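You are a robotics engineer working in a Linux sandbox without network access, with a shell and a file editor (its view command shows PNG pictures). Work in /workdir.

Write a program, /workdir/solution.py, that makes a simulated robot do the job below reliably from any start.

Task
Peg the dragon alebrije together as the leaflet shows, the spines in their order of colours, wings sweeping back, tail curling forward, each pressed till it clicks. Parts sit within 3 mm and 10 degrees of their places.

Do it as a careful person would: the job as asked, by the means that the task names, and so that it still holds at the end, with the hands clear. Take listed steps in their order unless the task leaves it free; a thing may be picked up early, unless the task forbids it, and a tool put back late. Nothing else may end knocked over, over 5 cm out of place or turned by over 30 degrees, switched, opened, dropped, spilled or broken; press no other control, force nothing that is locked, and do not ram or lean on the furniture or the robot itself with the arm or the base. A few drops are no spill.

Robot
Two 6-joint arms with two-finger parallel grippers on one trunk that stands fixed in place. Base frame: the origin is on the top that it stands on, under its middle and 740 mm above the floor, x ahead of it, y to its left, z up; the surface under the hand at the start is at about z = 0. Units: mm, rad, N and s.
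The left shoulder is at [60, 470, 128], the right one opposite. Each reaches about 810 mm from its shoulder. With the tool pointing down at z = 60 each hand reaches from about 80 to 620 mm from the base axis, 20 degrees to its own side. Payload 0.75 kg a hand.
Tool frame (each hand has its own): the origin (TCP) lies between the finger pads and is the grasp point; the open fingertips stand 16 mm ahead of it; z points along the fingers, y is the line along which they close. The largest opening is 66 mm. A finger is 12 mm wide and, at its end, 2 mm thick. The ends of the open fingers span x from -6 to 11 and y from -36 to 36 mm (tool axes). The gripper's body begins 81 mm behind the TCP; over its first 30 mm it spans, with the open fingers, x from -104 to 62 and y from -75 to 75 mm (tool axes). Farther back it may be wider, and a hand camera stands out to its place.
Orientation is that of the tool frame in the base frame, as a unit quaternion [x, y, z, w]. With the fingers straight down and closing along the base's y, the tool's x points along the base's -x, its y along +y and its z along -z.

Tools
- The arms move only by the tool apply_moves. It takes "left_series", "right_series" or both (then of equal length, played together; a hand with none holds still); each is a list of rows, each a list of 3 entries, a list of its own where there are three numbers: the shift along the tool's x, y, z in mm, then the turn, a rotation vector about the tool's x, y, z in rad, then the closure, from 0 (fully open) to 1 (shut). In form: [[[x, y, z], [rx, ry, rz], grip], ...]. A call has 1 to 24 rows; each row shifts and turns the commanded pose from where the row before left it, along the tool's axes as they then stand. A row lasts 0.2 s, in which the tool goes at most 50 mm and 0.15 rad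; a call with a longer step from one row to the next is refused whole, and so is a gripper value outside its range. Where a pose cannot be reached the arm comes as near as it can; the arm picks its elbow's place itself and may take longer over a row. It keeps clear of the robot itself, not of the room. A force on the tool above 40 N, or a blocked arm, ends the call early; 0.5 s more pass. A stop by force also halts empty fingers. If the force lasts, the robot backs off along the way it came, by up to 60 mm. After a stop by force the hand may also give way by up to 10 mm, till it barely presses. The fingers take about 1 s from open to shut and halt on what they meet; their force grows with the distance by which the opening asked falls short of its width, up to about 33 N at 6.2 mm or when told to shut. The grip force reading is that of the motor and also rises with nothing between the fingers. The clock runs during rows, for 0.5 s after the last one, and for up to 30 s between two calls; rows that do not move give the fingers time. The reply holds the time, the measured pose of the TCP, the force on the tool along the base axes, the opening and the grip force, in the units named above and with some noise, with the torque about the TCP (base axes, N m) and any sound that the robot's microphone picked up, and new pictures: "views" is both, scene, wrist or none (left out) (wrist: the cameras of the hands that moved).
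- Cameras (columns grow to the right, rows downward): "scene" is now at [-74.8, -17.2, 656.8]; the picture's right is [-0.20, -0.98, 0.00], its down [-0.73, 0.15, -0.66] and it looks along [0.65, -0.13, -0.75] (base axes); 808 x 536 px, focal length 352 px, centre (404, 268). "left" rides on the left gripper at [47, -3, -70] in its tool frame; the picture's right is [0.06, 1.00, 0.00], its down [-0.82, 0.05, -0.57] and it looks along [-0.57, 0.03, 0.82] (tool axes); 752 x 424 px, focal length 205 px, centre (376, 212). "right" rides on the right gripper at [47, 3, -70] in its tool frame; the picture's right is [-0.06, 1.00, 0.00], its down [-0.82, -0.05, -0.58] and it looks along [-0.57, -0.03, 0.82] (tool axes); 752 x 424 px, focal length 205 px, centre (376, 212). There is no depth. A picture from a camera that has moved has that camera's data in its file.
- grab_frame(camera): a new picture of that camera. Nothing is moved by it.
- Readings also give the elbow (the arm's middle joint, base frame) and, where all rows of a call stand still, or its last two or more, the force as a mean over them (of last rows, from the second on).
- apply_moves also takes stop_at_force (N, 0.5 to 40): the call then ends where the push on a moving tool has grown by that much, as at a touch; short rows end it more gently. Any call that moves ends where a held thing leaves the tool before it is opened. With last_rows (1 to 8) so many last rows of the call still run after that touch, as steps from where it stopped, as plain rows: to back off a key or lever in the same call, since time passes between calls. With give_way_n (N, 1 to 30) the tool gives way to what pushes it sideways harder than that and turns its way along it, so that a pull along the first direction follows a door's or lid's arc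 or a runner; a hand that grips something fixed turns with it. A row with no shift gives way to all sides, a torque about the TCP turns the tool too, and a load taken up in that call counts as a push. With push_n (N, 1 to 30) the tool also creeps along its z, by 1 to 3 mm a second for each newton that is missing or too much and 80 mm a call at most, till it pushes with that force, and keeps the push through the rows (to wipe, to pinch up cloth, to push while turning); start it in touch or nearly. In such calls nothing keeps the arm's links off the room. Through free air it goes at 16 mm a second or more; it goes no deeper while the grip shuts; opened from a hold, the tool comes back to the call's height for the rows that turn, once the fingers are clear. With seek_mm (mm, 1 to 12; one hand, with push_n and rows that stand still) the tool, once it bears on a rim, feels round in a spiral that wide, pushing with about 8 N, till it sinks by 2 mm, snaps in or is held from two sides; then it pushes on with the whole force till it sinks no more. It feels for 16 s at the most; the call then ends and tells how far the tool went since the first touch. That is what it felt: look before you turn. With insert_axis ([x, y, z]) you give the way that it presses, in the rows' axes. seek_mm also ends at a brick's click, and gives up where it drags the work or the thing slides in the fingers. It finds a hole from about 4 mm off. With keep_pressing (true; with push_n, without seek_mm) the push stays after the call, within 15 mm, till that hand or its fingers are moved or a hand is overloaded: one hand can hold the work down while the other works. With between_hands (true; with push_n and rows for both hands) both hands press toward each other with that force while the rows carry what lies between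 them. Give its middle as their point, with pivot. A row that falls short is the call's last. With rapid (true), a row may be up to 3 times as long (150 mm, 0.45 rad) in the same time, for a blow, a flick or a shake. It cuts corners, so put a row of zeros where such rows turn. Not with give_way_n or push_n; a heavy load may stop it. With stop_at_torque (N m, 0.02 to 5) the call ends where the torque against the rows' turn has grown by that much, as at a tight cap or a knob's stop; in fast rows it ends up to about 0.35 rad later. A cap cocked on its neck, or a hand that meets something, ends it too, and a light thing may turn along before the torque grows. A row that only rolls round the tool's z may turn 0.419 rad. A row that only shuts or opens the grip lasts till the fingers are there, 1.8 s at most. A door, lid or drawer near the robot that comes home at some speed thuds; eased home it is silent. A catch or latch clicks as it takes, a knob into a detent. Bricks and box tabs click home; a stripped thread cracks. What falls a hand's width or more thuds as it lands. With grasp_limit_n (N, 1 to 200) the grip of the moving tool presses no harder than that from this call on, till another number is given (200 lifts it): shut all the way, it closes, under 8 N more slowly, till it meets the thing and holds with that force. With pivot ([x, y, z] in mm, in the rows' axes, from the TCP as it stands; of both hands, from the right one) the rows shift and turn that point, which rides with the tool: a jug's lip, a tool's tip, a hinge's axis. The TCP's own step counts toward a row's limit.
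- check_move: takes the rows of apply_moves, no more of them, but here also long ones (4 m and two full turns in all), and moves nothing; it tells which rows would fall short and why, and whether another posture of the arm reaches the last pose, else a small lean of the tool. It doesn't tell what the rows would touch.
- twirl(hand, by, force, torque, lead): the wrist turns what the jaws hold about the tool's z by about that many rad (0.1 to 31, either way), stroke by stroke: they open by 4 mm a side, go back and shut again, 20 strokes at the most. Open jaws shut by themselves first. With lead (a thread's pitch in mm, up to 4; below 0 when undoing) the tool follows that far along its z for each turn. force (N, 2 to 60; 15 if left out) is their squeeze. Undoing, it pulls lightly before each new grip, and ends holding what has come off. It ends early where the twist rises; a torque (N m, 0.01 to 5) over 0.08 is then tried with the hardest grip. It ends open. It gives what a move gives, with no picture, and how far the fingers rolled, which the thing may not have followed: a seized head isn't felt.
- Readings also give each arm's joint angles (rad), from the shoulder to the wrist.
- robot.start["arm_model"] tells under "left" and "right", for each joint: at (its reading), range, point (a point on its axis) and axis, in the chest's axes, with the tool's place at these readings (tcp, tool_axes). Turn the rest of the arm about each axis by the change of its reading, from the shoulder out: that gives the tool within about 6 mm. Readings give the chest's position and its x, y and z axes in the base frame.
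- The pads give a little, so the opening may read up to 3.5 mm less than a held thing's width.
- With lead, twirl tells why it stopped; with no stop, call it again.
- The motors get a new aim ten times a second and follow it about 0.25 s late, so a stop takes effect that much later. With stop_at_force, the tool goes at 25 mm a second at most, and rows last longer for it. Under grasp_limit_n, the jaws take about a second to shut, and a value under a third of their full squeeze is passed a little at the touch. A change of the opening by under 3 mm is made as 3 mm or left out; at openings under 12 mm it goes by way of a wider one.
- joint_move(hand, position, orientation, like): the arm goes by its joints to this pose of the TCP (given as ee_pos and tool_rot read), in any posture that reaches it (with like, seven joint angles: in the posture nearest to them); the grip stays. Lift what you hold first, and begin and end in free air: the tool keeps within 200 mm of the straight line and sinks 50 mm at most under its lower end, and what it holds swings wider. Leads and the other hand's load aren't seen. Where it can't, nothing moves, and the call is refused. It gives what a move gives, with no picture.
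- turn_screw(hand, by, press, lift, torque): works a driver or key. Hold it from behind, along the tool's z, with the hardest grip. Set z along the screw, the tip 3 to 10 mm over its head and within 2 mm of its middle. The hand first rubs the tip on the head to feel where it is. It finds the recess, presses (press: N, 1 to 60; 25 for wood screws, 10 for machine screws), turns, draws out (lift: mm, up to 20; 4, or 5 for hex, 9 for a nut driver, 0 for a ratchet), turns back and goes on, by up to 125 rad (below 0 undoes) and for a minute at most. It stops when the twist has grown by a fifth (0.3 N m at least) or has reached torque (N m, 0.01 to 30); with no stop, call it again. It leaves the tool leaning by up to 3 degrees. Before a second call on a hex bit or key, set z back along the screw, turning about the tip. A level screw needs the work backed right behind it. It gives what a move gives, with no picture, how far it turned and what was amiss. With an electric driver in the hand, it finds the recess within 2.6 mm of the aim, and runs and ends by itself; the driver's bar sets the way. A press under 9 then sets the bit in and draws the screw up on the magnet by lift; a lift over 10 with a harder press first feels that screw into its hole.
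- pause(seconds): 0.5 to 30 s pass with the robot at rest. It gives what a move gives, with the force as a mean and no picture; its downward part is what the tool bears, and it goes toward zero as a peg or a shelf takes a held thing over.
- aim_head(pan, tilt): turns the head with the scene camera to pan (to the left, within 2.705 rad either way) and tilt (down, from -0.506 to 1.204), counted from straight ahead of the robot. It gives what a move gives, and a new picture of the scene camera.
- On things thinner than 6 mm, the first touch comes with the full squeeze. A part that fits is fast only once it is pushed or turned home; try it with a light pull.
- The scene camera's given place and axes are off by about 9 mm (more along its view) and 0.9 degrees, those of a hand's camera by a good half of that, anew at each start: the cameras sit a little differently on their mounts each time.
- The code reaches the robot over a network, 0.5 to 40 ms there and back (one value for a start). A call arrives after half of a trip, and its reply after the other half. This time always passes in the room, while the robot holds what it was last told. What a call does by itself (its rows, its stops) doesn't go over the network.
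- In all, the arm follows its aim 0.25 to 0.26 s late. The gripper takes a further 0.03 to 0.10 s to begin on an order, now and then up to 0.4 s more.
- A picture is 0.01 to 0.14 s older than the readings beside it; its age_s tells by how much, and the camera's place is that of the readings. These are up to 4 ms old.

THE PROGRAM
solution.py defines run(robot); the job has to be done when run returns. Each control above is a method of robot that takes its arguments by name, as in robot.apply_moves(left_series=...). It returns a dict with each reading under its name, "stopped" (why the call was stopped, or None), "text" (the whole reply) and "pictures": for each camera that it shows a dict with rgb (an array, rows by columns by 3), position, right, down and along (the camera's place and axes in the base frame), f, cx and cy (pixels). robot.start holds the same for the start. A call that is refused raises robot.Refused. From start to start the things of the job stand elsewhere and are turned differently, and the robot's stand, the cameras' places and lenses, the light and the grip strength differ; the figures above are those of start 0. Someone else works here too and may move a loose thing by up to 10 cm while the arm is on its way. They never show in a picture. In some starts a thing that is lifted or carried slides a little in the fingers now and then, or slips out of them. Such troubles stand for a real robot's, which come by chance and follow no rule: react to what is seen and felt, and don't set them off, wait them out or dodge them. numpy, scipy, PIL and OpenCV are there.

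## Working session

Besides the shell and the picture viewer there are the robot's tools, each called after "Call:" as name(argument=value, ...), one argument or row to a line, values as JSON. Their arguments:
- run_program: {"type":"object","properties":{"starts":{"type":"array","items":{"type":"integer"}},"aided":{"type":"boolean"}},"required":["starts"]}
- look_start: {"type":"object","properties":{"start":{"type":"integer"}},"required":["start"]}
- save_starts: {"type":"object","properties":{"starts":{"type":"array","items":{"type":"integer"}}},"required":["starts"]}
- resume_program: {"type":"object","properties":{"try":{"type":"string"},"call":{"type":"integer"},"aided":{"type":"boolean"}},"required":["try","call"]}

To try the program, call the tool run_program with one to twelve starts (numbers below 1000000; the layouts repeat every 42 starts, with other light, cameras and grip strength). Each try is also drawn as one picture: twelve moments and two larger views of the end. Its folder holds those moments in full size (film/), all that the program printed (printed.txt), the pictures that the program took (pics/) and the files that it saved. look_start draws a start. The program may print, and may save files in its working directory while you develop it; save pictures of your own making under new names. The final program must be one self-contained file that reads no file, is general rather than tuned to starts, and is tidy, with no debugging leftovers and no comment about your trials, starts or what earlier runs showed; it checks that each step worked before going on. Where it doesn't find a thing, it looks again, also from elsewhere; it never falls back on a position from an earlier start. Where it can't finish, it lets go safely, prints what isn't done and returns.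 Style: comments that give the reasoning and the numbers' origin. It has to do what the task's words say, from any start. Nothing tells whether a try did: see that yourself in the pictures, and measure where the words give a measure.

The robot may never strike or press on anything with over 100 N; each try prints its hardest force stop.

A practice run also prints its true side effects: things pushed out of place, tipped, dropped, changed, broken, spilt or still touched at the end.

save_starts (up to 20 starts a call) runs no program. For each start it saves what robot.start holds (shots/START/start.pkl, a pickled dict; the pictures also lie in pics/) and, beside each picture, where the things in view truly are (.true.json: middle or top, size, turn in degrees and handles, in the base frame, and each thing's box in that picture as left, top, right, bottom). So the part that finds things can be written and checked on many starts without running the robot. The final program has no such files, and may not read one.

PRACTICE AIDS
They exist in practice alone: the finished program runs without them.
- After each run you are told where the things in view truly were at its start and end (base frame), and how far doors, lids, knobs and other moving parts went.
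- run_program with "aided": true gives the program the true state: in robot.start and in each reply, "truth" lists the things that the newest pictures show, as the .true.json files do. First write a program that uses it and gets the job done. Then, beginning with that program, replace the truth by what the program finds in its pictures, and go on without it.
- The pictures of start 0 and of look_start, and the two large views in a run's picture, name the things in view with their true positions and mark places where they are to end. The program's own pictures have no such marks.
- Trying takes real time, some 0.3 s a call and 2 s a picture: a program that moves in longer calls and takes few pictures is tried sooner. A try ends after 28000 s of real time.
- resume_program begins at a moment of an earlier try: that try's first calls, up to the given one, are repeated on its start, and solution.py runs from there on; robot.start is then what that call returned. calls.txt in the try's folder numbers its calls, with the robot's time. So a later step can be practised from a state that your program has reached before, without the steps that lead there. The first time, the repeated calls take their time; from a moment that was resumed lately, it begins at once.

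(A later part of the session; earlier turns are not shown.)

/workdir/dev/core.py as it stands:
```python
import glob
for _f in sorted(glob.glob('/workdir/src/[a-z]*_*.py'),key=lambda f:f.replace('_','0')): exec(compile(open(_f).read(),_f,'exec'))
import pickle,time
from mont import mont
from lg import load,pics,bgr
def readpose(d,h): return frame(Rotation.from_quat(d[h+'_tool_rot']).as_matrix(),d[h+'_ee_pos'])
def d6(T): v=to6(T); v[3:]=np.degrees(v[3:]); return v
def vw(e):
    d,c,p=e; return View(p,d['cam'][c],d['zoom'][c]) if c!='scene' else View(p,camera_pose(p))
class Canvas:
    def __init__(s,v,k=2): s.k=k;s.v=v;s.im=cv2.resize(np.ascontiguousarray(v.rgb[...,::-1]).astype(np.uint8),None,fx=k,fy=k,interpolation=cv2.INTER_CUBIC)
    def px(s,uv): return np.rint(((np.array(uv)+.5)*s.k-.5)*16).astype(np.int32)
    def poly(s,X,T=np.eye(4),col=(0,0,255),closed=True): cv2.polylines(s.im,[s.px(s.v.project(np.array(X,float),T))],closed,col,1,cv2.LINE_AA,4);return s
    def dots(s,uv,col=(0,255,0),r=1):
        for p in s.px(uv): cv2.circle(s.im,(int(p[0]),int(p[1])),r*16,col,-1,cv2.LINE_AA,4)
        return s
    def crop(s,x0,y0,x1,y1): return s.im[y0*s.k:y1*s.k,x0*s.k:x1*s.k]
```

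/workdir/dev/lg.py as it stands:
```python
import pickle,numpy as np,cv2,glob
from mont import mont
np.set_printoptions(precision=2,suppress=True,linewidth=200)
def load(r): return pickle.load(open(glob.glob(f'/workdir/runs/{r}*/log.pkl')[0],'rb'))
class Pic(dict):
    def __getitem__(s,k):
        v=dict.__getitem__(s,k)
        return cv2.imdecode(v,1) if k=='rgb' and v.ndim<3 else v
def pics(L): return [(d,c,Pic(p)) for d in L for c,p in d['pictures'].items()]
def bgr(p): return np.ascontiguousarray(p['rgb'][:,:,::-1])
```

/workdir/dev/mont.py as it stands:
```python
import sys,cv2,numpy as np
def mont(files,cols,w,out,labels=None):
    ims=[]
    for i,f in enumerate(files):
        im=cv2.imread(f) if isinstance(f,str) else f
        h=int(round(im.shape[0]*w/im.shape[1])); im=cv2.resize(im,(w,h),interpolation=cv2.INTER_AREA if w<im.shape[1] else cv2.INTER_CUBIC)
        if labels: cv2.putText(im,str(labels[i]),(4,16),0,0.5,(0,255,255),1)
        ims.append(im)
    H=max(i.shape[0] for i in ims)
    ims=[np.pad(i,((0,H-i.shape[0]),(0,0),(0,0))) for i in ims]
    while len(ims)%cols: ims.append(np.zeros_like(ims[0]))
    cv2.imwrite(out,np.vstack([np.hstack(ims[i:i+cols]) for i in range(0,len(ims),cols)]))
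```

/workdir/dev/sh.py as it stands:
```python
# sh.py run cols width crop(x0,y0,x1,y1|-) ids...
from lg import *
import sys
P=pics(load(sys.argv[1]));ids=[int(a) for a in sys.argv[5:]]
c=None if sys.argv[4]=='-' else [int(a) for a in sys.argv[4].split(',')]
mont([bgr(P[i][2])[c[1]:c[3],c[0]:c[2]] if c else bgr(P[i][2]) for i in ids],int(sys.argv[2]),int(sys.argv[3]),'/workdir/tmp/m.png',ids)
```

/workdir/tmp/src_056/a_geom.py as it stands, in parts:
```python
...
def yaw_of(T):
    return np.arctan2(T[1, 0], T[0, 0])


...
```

```bash
cd /workdir; grep -n "===== tail" runs/056_start1029/dbg.txt | head; awk '/===== tail/{f=1} f' runs/056_start1029/dbg.txt | cut -c1-200 | head -c 9000
```

```text
406:[473 694] ===== tail board
436:[509 748] ===== tail home
453:[514 766] ===== tail home
[473 694] ===== tail board
[473 694] room tail 18
[477 698]   travel left [292.87 468.13 299.44] room 27 0
[479 705]   travel right [ 441.31 -318.97  162.08] room 73 0
[480 709] PIC 93 right
[480 709] right right board innov [-0.34 -0.    0.53 -0.02  0.14  0.07] True -> [ 394.94 -273.24  -68.35]
[482 712] PIC 94 right
[482 712] right right board innov [-0.13  0.22  0.    0.08 -0.03 -0.07] True -> [ 394.96 -273.16  -68.37]
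[486 715]   hover [[0.0, 1.1, -1.1], [0.6, 0.2, 0.1]] [ 0.28 -0.07  0.07]
[487 716] PIC 95 right
[487 716] closed 11.1 [2.26 0.31 5.29] [-0.37  0.22  0.33 -0.12  0.08  0.1 ]
[491 720] PIC 96 right
[491 720]   held 0.99 [-0.5  0. ] [-0.   0.5  0. ] 11.1
[491 720]   board 45 3
[491 720] right right board innov [-0.45 -0.3   0.18 -0.06  0.03 -0.22] True -> [ 394.66 -272.92  -68.59]
[491 720]   travel right [159.58 -66.04 194.36] room 78 0
[492 726] PIC 97 right
[492 726]   held 0.99 [-1.    0.57] [-0.38  1.05  0.57] 11.1
[492 726] right dragon innov [-0.44  0.99 -0.37  0.03  0.01 -0.65] True -> [ 226.39  -60.79 -177.96]
[494 730] PIC 98 right
[494 730]   held 0.98 [-1.    0.57] [-0.38  1.05  0.57] 11.1
[494 730] right dragon innov [-0.58 -0.78 -0.3   0.01  0.06  0.24] True -> [ 226.58  -60.61 -177.95]
[500 736]   hover [[0.7, -0.6, -1.0], [-0.4, 1.0, 1.4], [-0.2, -0.2, -0.7]] [0.12 0.03 0.1 ]
[503 738] PECK tail (0, 0) 4 [-4.74  2.81  4.5   4.54  4.4   7.73  4.  ]
[504 740]   press 8 3.4 [-1.28  2.34 11.29] 11.1
[505 742]   press 13 3.5 [-2.46  1.45 16.29] 11.1
[506 744]   press 18 3.6 [-3.04 -1.63 20.96] 11.1
[507 745]   press 24 7.5 [-3.9  -4.06 23.76] 11.3
[508 747] REPLY stopped in row 5 (right hand): the force on the tool passed its limit at 43 N (the readings are from after the stop); the commanded pose is now the measured one ['heard: snap', 'stoppe
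[509 748] TROUBLE the right arm was stopped (stopped in row 5 (right hand): the force on the tool passed its limit at 43 N (the readings are from after the stop); the commanded pose is now the measure
[509 748] ===== tail home
[509 748]   travel right [ 289.05 -480.16  299.08] room 56 0
[511 754] PIC 99 scene
[511 754] rough dragon 0.56 [194.58 -52.61] -177.9386816446795
[511 754] rough left board 0.87 [298.38 419.8 ] -91.25647915690831
[511 754] rough right board 0.99 [ 394.73 -264.92] -68.58302712480906
[511 754] survey dragon [31.69 -9.15  0.    0.    0.    0.  ]
[511 754]   travel right [200.03 -75.11 237.49] room 80 0
[512 759] PIC 100 right
[512 759] NOT SEEN dragon
[512 759]   travel right [212.39 -68.59 237.48] room 73 0
[513 762] PIC 101 right
[513 762] NOT SEEN dragon
[513 762]   travel right [186.62 -70.29 237.61] room 73 0
[514 766] PIC 102 right
[514 766] NOT SEEN dragon
[514 766] TROUBLE the dragon is not where it was
[514 766] ===== tail home
[514 766]   travel right [ 289.05 -480.16  299.08] room 99 0
[516 772] PIC 103 scene
[516 772] rough dragon 0.56 [194.58 -52.61] -177.93868164467943
[516 772] rough left board 0.89 [298.38 419.8 ] -91.25647915690831
[516 772] rough right board 0.99 [ 394.73 -264.92] -68.58302712480906
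[516 772] survey dragon [0. 0. 0. 0. 0. 0.]
[516 772] survey left board [-4.09  3.91  0.    0.    0.    0.  ]
[516 772] survey right board [-7.45  2.92  0.    0.    0.    0.  ]
[516 772] ===== wing board
[516 772] room wing 72
[517 774]   travel right [ 410.92 -198.73  140.73] room 98 0
[518 778] PIC 104 right
[518 778] right right board innov [ 0.1  -0.08  0.43 -0.04 -0.13  0.11] True -> [ 394.68 -272.83  -68.54]
[520 780] PIC 105 right
[520 780] right right board innov [-3.8   7.81 -1.3   0.26  0.18  6.11] True -> [ 400.27 -267.05  -62.44]
[524 783]   hover [[-0.3, 4.6, 5.1], [-0.9, 0.1, 0.1]] [ 0.27  0.01 -0.53]
[525 784] PIC 106 right
[525 784] closed 5.8 [2.56 1.89 3.35] [ 0.16 -0.01  2.17  0.08 -0.2  -0.33]
[529 788] PIC 107 right
[529 788]   held 0.92 [0.   1.72] [-1.08 -0.01  1.72] 5.8
[529 788]   board 8 27
[531 794] TROUBLE the board came up with the wing
[531 794] ===== wing board
[531 794]   travel right [ 289.09 -480.16  299.07] room 128 0
[533 799] PIC 108 scene
[533 799] rough dragon 0.56 [194.58 -52.61] -177.93868164467943
[533 799] rough left board 0.85 [294.38 419.78] -91.25918170124211
[533 799] rough right board 0.83 [ 404.27 -263.05] -58.99733654236556
[533 799] survey dragon [0. 0. 0. 0. 0. 0.]
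[533 799] survey left board [-4.   -0.09  0.    0.    0.    0.  ]
[533 799] survey right board [-1.69  5.4   0.    0.    0.    3.44]
[533 799] room wing 69
[534 801]   travel right [ 407.98 -191.54  140.67] room 94 0
[535 805] PIC 109 right
[535 805] right right board innov [ 4.75  3.17  0.3  -0.02 -0.05  0.88] True -> [ 404.91 -269.5   -61.61]
[537 808] PIC 110 right
[537 808] right right board innov [ 0.78  0.37  0.37 -0.07 -0.16  0.07] True -> [ 405.29 -269.58  -61.58]
[543 813]   hover [[-1.0, -0.1, -1.5], [1.0, -0.1, 0.6], [0.5, -0.2, -0.4]] [-0.01 -0.44 -0.32]
[544 814] PIC 111 right
[544 814] closed 0.0 [1.68 0.69 3.93] [ 0.79 -0.61  1.48  0.56  0.01  0.26]
[545 815] TROUBLE the wing is not between the fingers
[545 815] ===== wing board
[545 815]   travel right [ 289.04 -480.12  299.06] room 127 0
[547 821] PIC 112 scene
[547 821] rough dragon 0.56 [194.58 -52.61] -177.93868164467943
[547 821] rough left board 0.86 [298.38 419.8 ] -91.25806695268002
[547 821] rough right board 0.9 [ 405.29 -265.58] -58.13338627848861
[547 821] survey dragon [0. 0. 0. 0. 0. 0.]
[547 821] survey left board [-4.09  3.91  0.    0.    0.    0.  ]
[547 821] survey right board [-3.52  1.9   0.    0.    0.    3.44]
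[547 821] room wing 72
[548 823]   travel right [ 411.66 -193.99  140.64] room 94 0
[549 826] PIC 113 right
[549 826] NOT SEEN right board
[549 826]   travel right [ 390.34 -285.22  155.64] room 105 0
[550 832] PIC 114 right
[550 832] right right board innov [ 0.23 -0.94  0.29  0.   -0.05  0.08] True -> [ 405.06 -269.84  -61.56]
[550 832]   travel right [ 411.42 -194.17  140.65] room 94 0
[551 837] PIC 115 right
[551 837] NOT SEEN right board
[553 839] PIC 116 right
[553 839] NOT SEEN right board
[557 842]   hover [[0.3, -1.1, 0.4], [0.3, 0.4, 1.1]] [ 0.27 -0.11  0.35]
[558 843] PIC 117 right
[558 843] closed 0.0 [2.95 1.93 3.51] [-0.36 -0.5   1.78  0.08 -0.13  0.38]
[559 844] TROUBLE the wing is not between the fingers
[559 844] ===== wing board
[559 844]   travel right [ 288.93 -480.04  299.07] room 128 0
[561 850] PIC 118 scene
[561 850] rough dragon 0.56 [194.58 -52.61] -177.93868164467943
[561 850] rough left board 0.87 [298.39 419.85] -91.25989044928373
[561 850] rough right board 0.91 [ 409.06 -265.84] -58.121277805505734
[561 850] survey dragon [0. 0. 0. 0. 0. 0.]
[561 850] survey left board [-4.09  3.91  0.    0.    0.    0.  ]
[561 850] survey right board [-1.61  5.42  0.    0.    0.    3.44]
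[561 850] room wing 72
[562 852]   travel right [ 411.42 -194.17  140.65] room 94 0
[563 856] PIC 119 right
[563 856] right right board innov [ 0.52 -0.42  0.56 -0.07 -0.12  0.09] True -> [ 405.05 -269.9   -61.54]
[565 858] PIC 120 right
[565 858] right right board innov [ 0.38 -0.24  0.18  0.05 -0.07  0.16] True -> [ 405.04 -269.94  -61.51]
[567 860]   hover [[-0.3, 0.8, -0.7]] [-0.27 -0.03  0.17]
[568 861] PIC 121 right
[568 861] closed 0.0 [3.09 1.97 3.24] [-0.87 -0.81  1.31 -0.02  0.18 -0.07]
[569 862] TROUBLE the wing is not between the fingers
[569 862] ===== wing board
[569 862]   travel right [ 288.92 -480.02  299.05] room 128 0
[571 867] PIC 122 scene
[571 867] rough dragon 0.56 [194.58 -52.61] -177.93868164467943
[571 867] rough left board 0.88 [298.39 419.87] -91.25821915577939
[571 867] rough right board 0.91 [ 409.04 -265.94] -58.06771171546619
[571 867] survey dragon [0. 0. 0. 0. 0. 0.]
[571 867] survey left board [-4.09  3.91  0.    0.    0.    0.  ]
[571 867] survey right board [-1.61  5.42  0.    0.    0.    3.44]
[571 867] room wing 72
[572 869]   travel right [ 411.3  -194.32  140.63] room 94 0
[573 873] PIC 123 right
[573 873] right right board innov [-0.05  0.26  0.47 -0.02  0.04  0.31] True -> [ 405.08 -269.91  -61.46]
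[575 876] PIC 124 right
[575 876] NOT SEEN right board
[577 877]   hover [[0.3, -0.9, 0.5]] [ 0.51  0.15 -0.22]
[578 878] PIC 125 right
[578 878] closed 0.0 [-0.36 -0.13  2.77] [ 1.71 -0.04  1.93  0.2  -0.17 -0.19]
[579 880] TROUBLE the wing is not between the fingers
[579 880] ===== wing board
[579 880]   travel right [ 288.89 -480.    299.04] room 128 0
[581 885] PIC 126 scene
[581 885] rough dragon 0.56 [194.58 -52.61] -177.93868164467943
[581 885] rough left board 0.87 [298.4  419.88] -91.25737135258294
[581 885] rough right board 0.91 [ 405.08 -265.91] -61.45349207859037
[581 885] survey dragon [0. 0. 0. 0. 0. 0.]
[581 885] survey left board [-4.09  3.91  0.    0.    0.    0.  ]
[581 885] survey right board [-3.51  1.91  0.    0.    0.    0.  ]
[581 885] room wing 72
[582 887]   travel right [ 411.26 -194.29  140.64] room 94 0
[583 891] PIC 127 right
[583 891] right right board innov [ 0.16 -0.2   0.68 -0.19 -0.02 -0.11] True -> [ 405.14 -269.9   -61.47]
[585 893] PIC 128 right
[585 8
```

View /workdir/runs/056_start1029/film.png

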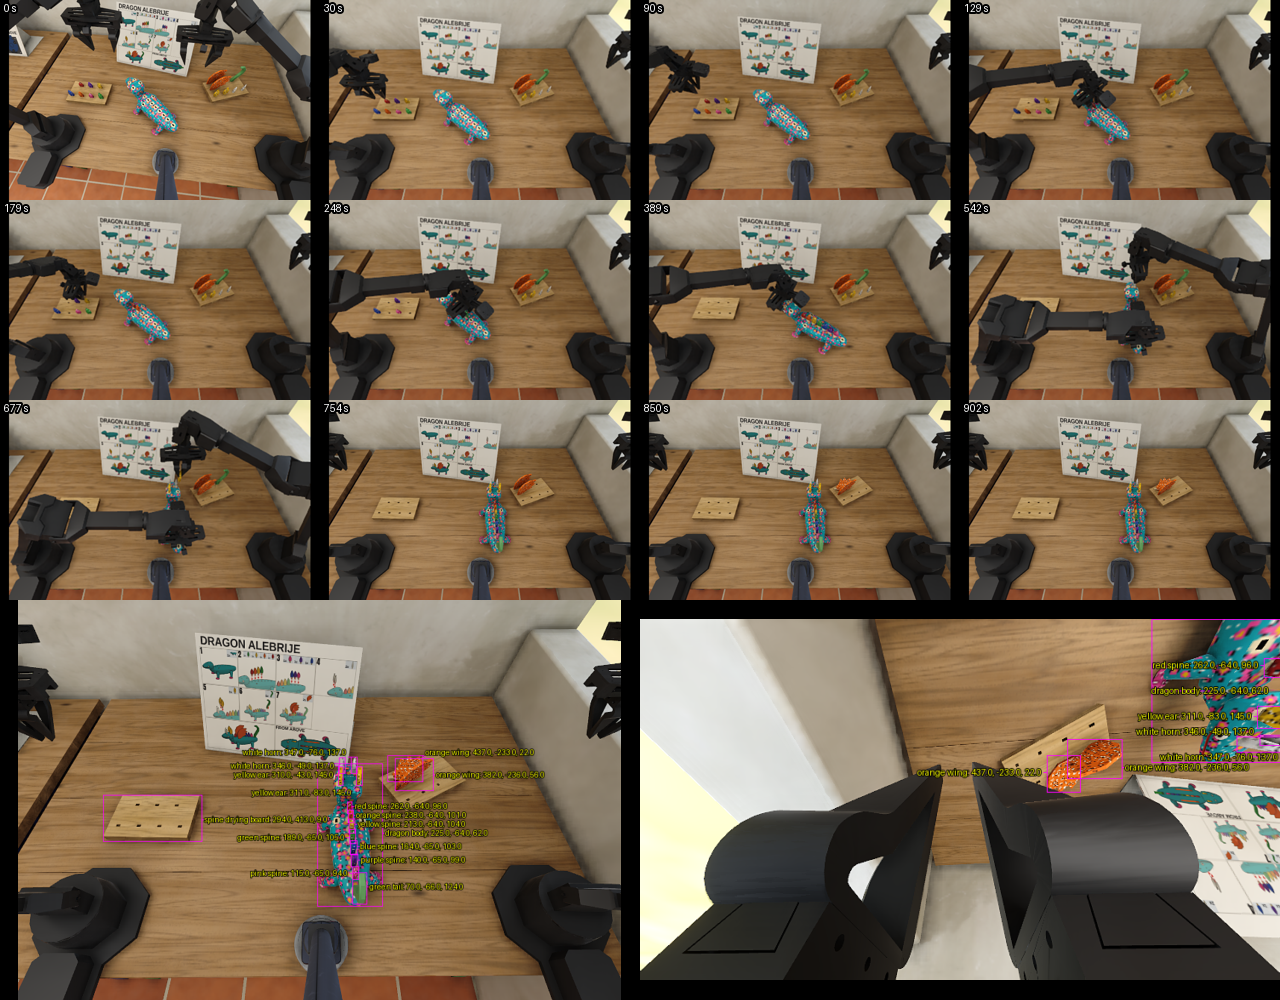

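```bash
cd /workdir && cat dev/dbg.py | head -60; cat dev/ev.py | head -30; sed -n '505,534p' runs/056_start1029/calls.txt | cut -c1-220
```

```text
# ---- development aids (not in the final file) ----
import pickle as _pk, traceback as _tb
np.set_printoptions(precision=2,suppress=True,linewidth=220)
_LOG=[];_TXT=open('dbg.txt','w');_ST={'t':0,'n':0}
def dbg(*a): print(f"[{_ST['n']} {_ST['t']:.0f}]",*a,file=_TXT,flush=True)
def d6(T): v=to6(T); v[3:]=np.degrees(v[3:]); return v
_call=Rig.call
def _logged(self,name,**kw):
    rep=_call(self,name,**kw);_ST['t']=rep.get('time',_ST['t']);_ST['n']+=name not in('grab_frame','check_move')
    d={k:v for k,v in rep.items() if k!='pictures'};d.update(call=name,n=_ST['n'],kw={k:v for k,v in kw.items() if 'series' not in k})
    d['pictures']={c:{**p,'rgb':cv2.imencode('.png',np.asarray(p['rgb']))[1]} for c,p in rep.get('pictures',{}).items()}
    d['cam']={a.name:a.camera() for a in self.arms};d['tool']={a.name:a.tool() for a in self.arms};d['zoom']={a.name:a.zoom for a in self.arms};d['state']=self.state.copy();d['cmd0']={a.name:a.command.copy() for a in self.arms};d['rows']={k:v for k,v in kw.items() if 'series' in k}
    _LOG.append(d)
    extra=[l for l in rep['text'].split('\n') if not l.startswith(('time','left_','right_','left j','right j','chest','head','taken','stops so far','hardest','left joints','right joints'))]
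    if extra or rep.get('stopped'): dbg('REPLY',rep.get('stopped'),extra)
    if d['pictures']: dbg('PIC',sum(len(e['pictures']) for e in _LOG)-1,*d['pictures'])
    _ST['rig']=self
    return rep
Rig.call=_logged
_run=run
def run(robot):
    try: _run(robot)
    except Exception: dbg(_tb.format_exc()); print(_tb.format_exc()[-600:])
    finally: _pk.dump(_LOG,open('log.pkl','wb'))
def snapshot(job,tag):
    r=job.rig.robot;job.rig.robot=None
    d={'job':{k:v for k,v in job.__dict__.items() if k not in('rig','left','right','parts','paint','overview','prepare')},'rig':{k:v for k,v in job.rig.__dict__.items() if k not in('left','right','arms','robot')},
       'arms':[{k:v for k,v in a.__dict__.items() if k!='rig'} for a in job.rig.arms],'parts':[{k:v for k,v in p.__dict__.items() if k in('state','socket','arm')}|{'hold':p.hold and p.hold.__dict__} for p in job.parts]}
    job.rig.robot=r;_pk.dump(d,open(f'snap_{tag}.pkl','wb'))
    if job.paint is not None and not _ST.get('paint'): _pk.dump(job.paint.__dict__,open('paint.pkl','wb'));_ST['paint']=1
def restore(robot,folder,n):
    import glob;folder=(glob.glob(f'/workdir/runs/{folder}') or glob.glob(f'/workdir/runs/{folder}*'))[0]
    d=_pk.load(open(f'{folder}/snap_{n}.pkl','rb'));st=robot.start
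    class R0: start={**st,'pictures':_pk.load(open('/workdir/shots/0/start.pkl','rb'))['pictures']}
    job=Job(R0);job.rig.robot=robot;job.__dict__.update(d['job']);job.rig.__dict__.update(d['rig'])
    for a,x in zip(job.rig.arms,d['arms']): a.__dict__.update(x)
    for a,x in zip(job.parts,d['parts']):
        a.__dict__.update(x)
        if a.hold: h=Hold.__new__(Hold);h.__dict__.update(a.hold);a.hold=h
    job.paint=Paint();job.paint.__dict__.update(_pk.load(open(f'{folder}/paint.pkl','rb')));_ST['n']=n
    return job
_mount=Job.mount
def _m(self,part):
    snapshot(self,_ST['n']);return _mount(self,part)
Job.mount=_m
from core import *
import re,glob,sys
# hidden events: tilts and shoves of dragon / boards, from the truth
for g in sys.argv[1:]:
  for f in sorted(glob.glob(f'/workdir/runs/{g}')):
    L=pickle.load(open(f+'/log.pkl','rb'));ev={};name='cal'
    for l in open(f+'/dbg.txt'):
        if not l.startswith('['): continue
        n=int(l[1:].split()[0]);w=l.split(']')[1].split()
        if w and w[0] not in('PIC','REPLY'): ev.setdefault(n,name[:3]+':'+(w[0] if w[0]!='=====' else 'end'))
        if '=====' in l: name=w[1]
    out=[];last={};lastn={}
    for d in L:
        nxt=ev.get(min([k for k in ev if k>=d['n']],default=0),'');prv=ev.get(max([k for k in ev if k<d['n']],default=0),'')
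        for t in d.get('truth') or []:
            if 'body' in t['name'] or 'board' in t['name']:
                k=t['name'][0];c=np.array(t['centre']);o=last.get(k)
                if o is not None and 'slid' not in nxt and 'slid' not in prv and not('dragon' in nxt and k=='d'):
                    mv=np.linalg.norm(c-o[0])+abs(wrap(np.radians(t['yaw']-o[1])))*100
                    if mv>8 or t['tilt']>max(o[2],2): out.append(f"{d['n']}{k} {nxt} mv{mv:.0f} t{t['tilt']}")
                last[k]=c,t['yaw'],t['tilt']
    print(f.split('/')[-1],'; '.join(out)[:330])
505 741.7 s apply_moves
506 743.5 s apply_moves
507 745.2 s apply_moves
508 746.7 s apply_moves
509 748.0 s apply_moves
510 753.0 s apply_moves
511 754.0 s aim_head
512 758.8 s apply_moves
513 761.9 s apply_moves
514 766.2 s apply_moves
515 770.7 s apply_moves
516 771.7 s aim_head
517 773.8 s apply_moves
518 777.5 s apply_moves
519 779.2 s apply_moves
520 780.0 s apply_moves
521 780.9 s joint_move
522 781.7 s joint_move
523 782.5 s joint_move
524 783.3 s joint_move
525 784.5 s apply_moves
526 785.3 s joint_move
527 786.1 s joint_move
528 786.9 s joint_move
529 788.4 s apply_moves
530 792.8 s apply_moves
531 793.9 s apply_moves
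532 798.3 s apply_moves
533 799.3 s aim_head
534 801.4 s apply_moves
```

```bash
cd /workdir/dev && cat > t1.py <<'E'
from core import *
import sys
L=pickle.load(open(f'/workdir/runs/{sys.argv[1]}/log.pkl','rb'));a,b=int(sys.argv[2]),int(sys.argv[3]);arm=sys.argv[4];pat=sys.argv[5].split(',')
for d in L:
    if a<=d['n']<=b:
        T=d['tool'][arm];print(d['n'],d['call'][:5],T[:3,3].round(1),round(np.degrees(yaw_of(T))),np.round(d[arm+'_force'],0),d[arm+'_grip_width'],d['kw'].get('push_n',''),'|',[(t['name'][:9],np.round(t['centre'],1).tolist(),t['yaw'],t['tilt']) for t in d.get('truth') or [] if any(p in t['name'] for p in pat)])
E
python3 t1.py 056_start1029 503 509 right tail,body | cut -c1-260; python3 t1.py 056_start1029 516 533 right wing | cut -c1-300; python3 sh.py 056_start1029 2 640 - 104 105 106 107
```

```text
503 joint [ 82.7 -64.9 121.1] -178 [-0.  2.  4.] 11.1  | [('dragon bo', [223.0, -64.0, 62.0], -178.0, 0), ('green tai', [69.0, -70.0, 129.0], -178.0, 0)]
504 apply [ 83.5 -63.9 117.7] -178 [-2.  2. 11.] 11.1 8 | [('dragon bo', [224.0, -64.0, 62.0], -179.0, 0), ('green tai', [69.0, -68.0, 125.0], -178.0, 0)]
505 apply [ 83.4 -63.9 117.6] -178 [-3.  2. 17.] 11.1 13 | [('dragon bo', [224.0, -64.0, 62.0], -179.0, 0), ('green tai', [69.0, -68.0, 125.0], -178.0, 0)]
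506 apply [ 83.4 -63.8 117.5] -178 [-3. -1. 22.] 11.1 18 | [('dragon bo', [224.0, -64.0, 62.0], -179.0, 0), ('green tai', [69.0, -68.0, 125.0], -178.0, 0)]
507 apply [ 84.5 -62.4 113.6] -178 [-4. -6. 25.] 11.3 24 | [('dragon bo', [225.0, -64.0, 62.0], -179.0, 0), ('green tai', [70.0, -67.0, 125.0], -178.0, 0)]
508 apply [ 85.1 -62.1 111.3] -178 [ 2. -3. -3.] 11.3 30 | [('dragon bo', [225.0, -64.0, 62.0], -179.0, 0), ('green tai', [70.0, -66.0, 124.0], -178.0, 0)]
509 apply [ 85.1 -62.1 111.3] -178 [ 0. -4. -1.] 34.3  | [('dragon bo', [225.0, -64.0, 62.0], -179.0, 0), ('green tai', [70.0, -66.0, 124.0], -178.0, 0)]
516 aim_h [ 289.8 -470.8  294.5] -180 [-5.  0. -5.] 34.3  | [('orange wi', [381.0, -234.0, 56.0], -69.0, 3), ('orange wi', [418.0, -220.0, 56.0], -69.0, 3)]
517 apply [ 290.  -471.3  294.8] -180 [-2.  1. -3.] 17.3  | [('orange wi', [381.0, -234.0, 56.0], -69.0, 3), ('orange wi', [418.0, -220.0, 56.0], -69.0, 3)]
518 apply [ 410.7 -190.6  147.8] 111 [1. 0. 5.] 17.3  | [('orange wi', [381.0, -234.0, 56.0], -69.0, 3), ('orange wi', [418.0, -220.0, 56.0], -69.0, 3), ('wing dryi', [392.0, -276.0, 9.0], -69.0, 0)]
519 apply [ 411.2 -189.    99.3] 112 [1. 1. 4.] 17.3  | [('orange wi', [381.0, -234.0, 56.0], -69.0, 3), ('orange wi', [418.0, -220.0, 56.0], -69.0, 3), ('wing dryi', [392.0, -276.0, 9.0], -69.0, 0)]
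520 apply [ 411.1 -189.    99.1] 112 [1. 1. 4.] 17.3  | [('orange wi', [381.0, -234.0, 56.0], -69.0, 3), ('orange wi', [418.0, -220.0, 56.0], -69.0, 3), ('wing dryi', [392.0, -276.0, 9.0], -69.0, 0)]
521 joint [ 409.6 -190.7   66.2] 117 [2. 0. 4.] 17.3  | [('orange wi', [381.0, -234.0, 56.0], -69.0, 3), ('orange wi', [418.0, -220.0, 56.0], -69.0, 3), ('wing dryi', [392.0, -276.0, 9.0], -69.0, 0)]
522 joint [ 408.4 -189.4   50.5] 117 [2. 1. 4.] 17.3  | [('orange wi', [381.0, -234.0, 56.0], -69.0, 3), ('orange wi', [418.0, -220.0, 56.0], -69.0, 3), ('wing dryi', [392.0, -276.0, 9.0], -69.0, 0)]
523 joint [ 404.6 -188.9   56.1] 118 [-1. -1. -5.] 17.3  | [('orange wi', [380.0, -235.0, 56.0], -68.0, 4), ('orange wi', [414.0, -221.0, 56.0], -68.0, 6), ('wing dryi', [392.0, -276.0, 9.0], -68.0, 0)]
524 joint [ 408.9 -184.8   55.5] 118 [2. 1. 4.] 17.3  | [('orange wi', [380.0, -235.0, 56.0], -68.0, 4), ('orange wi', [414.0, -221.0, 56.0], -68.0, 6), ('wing dryi', [392.0, -276.0, 9.0], -68.0, 0)]
525 apply [ 407.9 -184.4   53.5] 118 [3. 2. 3.] 5.8  | [('orange wi', [380.0, -236.0, 56.0], -68.0, 4), ('orange wi', [420.0, -217.0, 57.0], -62.0, 0), ('wing dryi', [392.0, -277.0, 9.0], -68.0, 0)]
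526 joint [ 407.1 -183.9   53.3] 118 [-4. -4.  3.] 5.8  | [('orange wi', [380.0, -236.0, 56.0], -68.0, 4), ('orange wi', [418.0, -217.0, 58.0], -62.0, 1), ('wing dryi', [392.0, -277.0, 9.0], -68.0, 0)]
527 joint [ 405.8 -184.    55.5] 118 [-1. -2. -5.] 5.8  | [('orange wi', [378.0, -237.0, 57.0], -67.0, 4), ('orange wi', [417.0, -217.0, 60.0], -62.0, 1), ('wing dryi', [391.0, -278.0, 10.0], -68.0, 1)]
528 joint [ 405.7 -183.3   65.4] 118 [ 1.  1. -9.] 5.8  | [('orange wi', [379.0, -238.0, 65.0], -65.0, 6), ('orange wi', [417.0, -216.0, 70.0], -62.0, 1), ('wing dryi', [394.0, -277.0, 17.0], -65.0, 3)]
529 apply [ 407.3 -180.7  126.2] 119 [  1.   0. -10.] 5.8  | [('orange wi', [382.0, -237.0, 123.0], -62.0, 8), ('orange wi', [420.0, -213.0, 130.0], -61.0, 1), ('wing dryi', [400.0, -274.0, 74.0], -63.0, 5)]
530 apply [ 407.6 -182.    66.5] 118 [ 0.  0. 20.] 6.0  | [('orange wi', [388.0, -232.0, 56.0], -62.0, 5), ('orange wi', [420.0, -214.0, 71.0], -62.0, 2), ('wing dryi', [402.0, -274.0, 9.0], -62.0, 0)]
531 apply [ 406.4 -184.    55.5] 118 [1. 1. 4.] 17.1  | [('orange wi', [385.0, -234.0, 56.0], -62.0, 4), ('orange wi', [424.0, -236.0, 43.0], -51.0, 38), ('wing dryi', [402.0, -274.0, 9.0], -62.0, 0)]
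532 apply [ 292.9 -468.6  296.7] 180 [8. 0. 4.] 17.1  | [('orange wi', [383.0, -235.0, 56.0], -62.0, 6), ('orange wi', [418.0, -238.0, 41.0], -43.0, 45)]
533 aim_h [ 292.6 -468.5  296.5] 180 [8. 2. 5.] 17.1  | [('orange wi', [383.0, -235.0, 56.0], -62.0, 6), ('orange wi', [418.0, -238.0, 41.0], -43.0, 45)]
```

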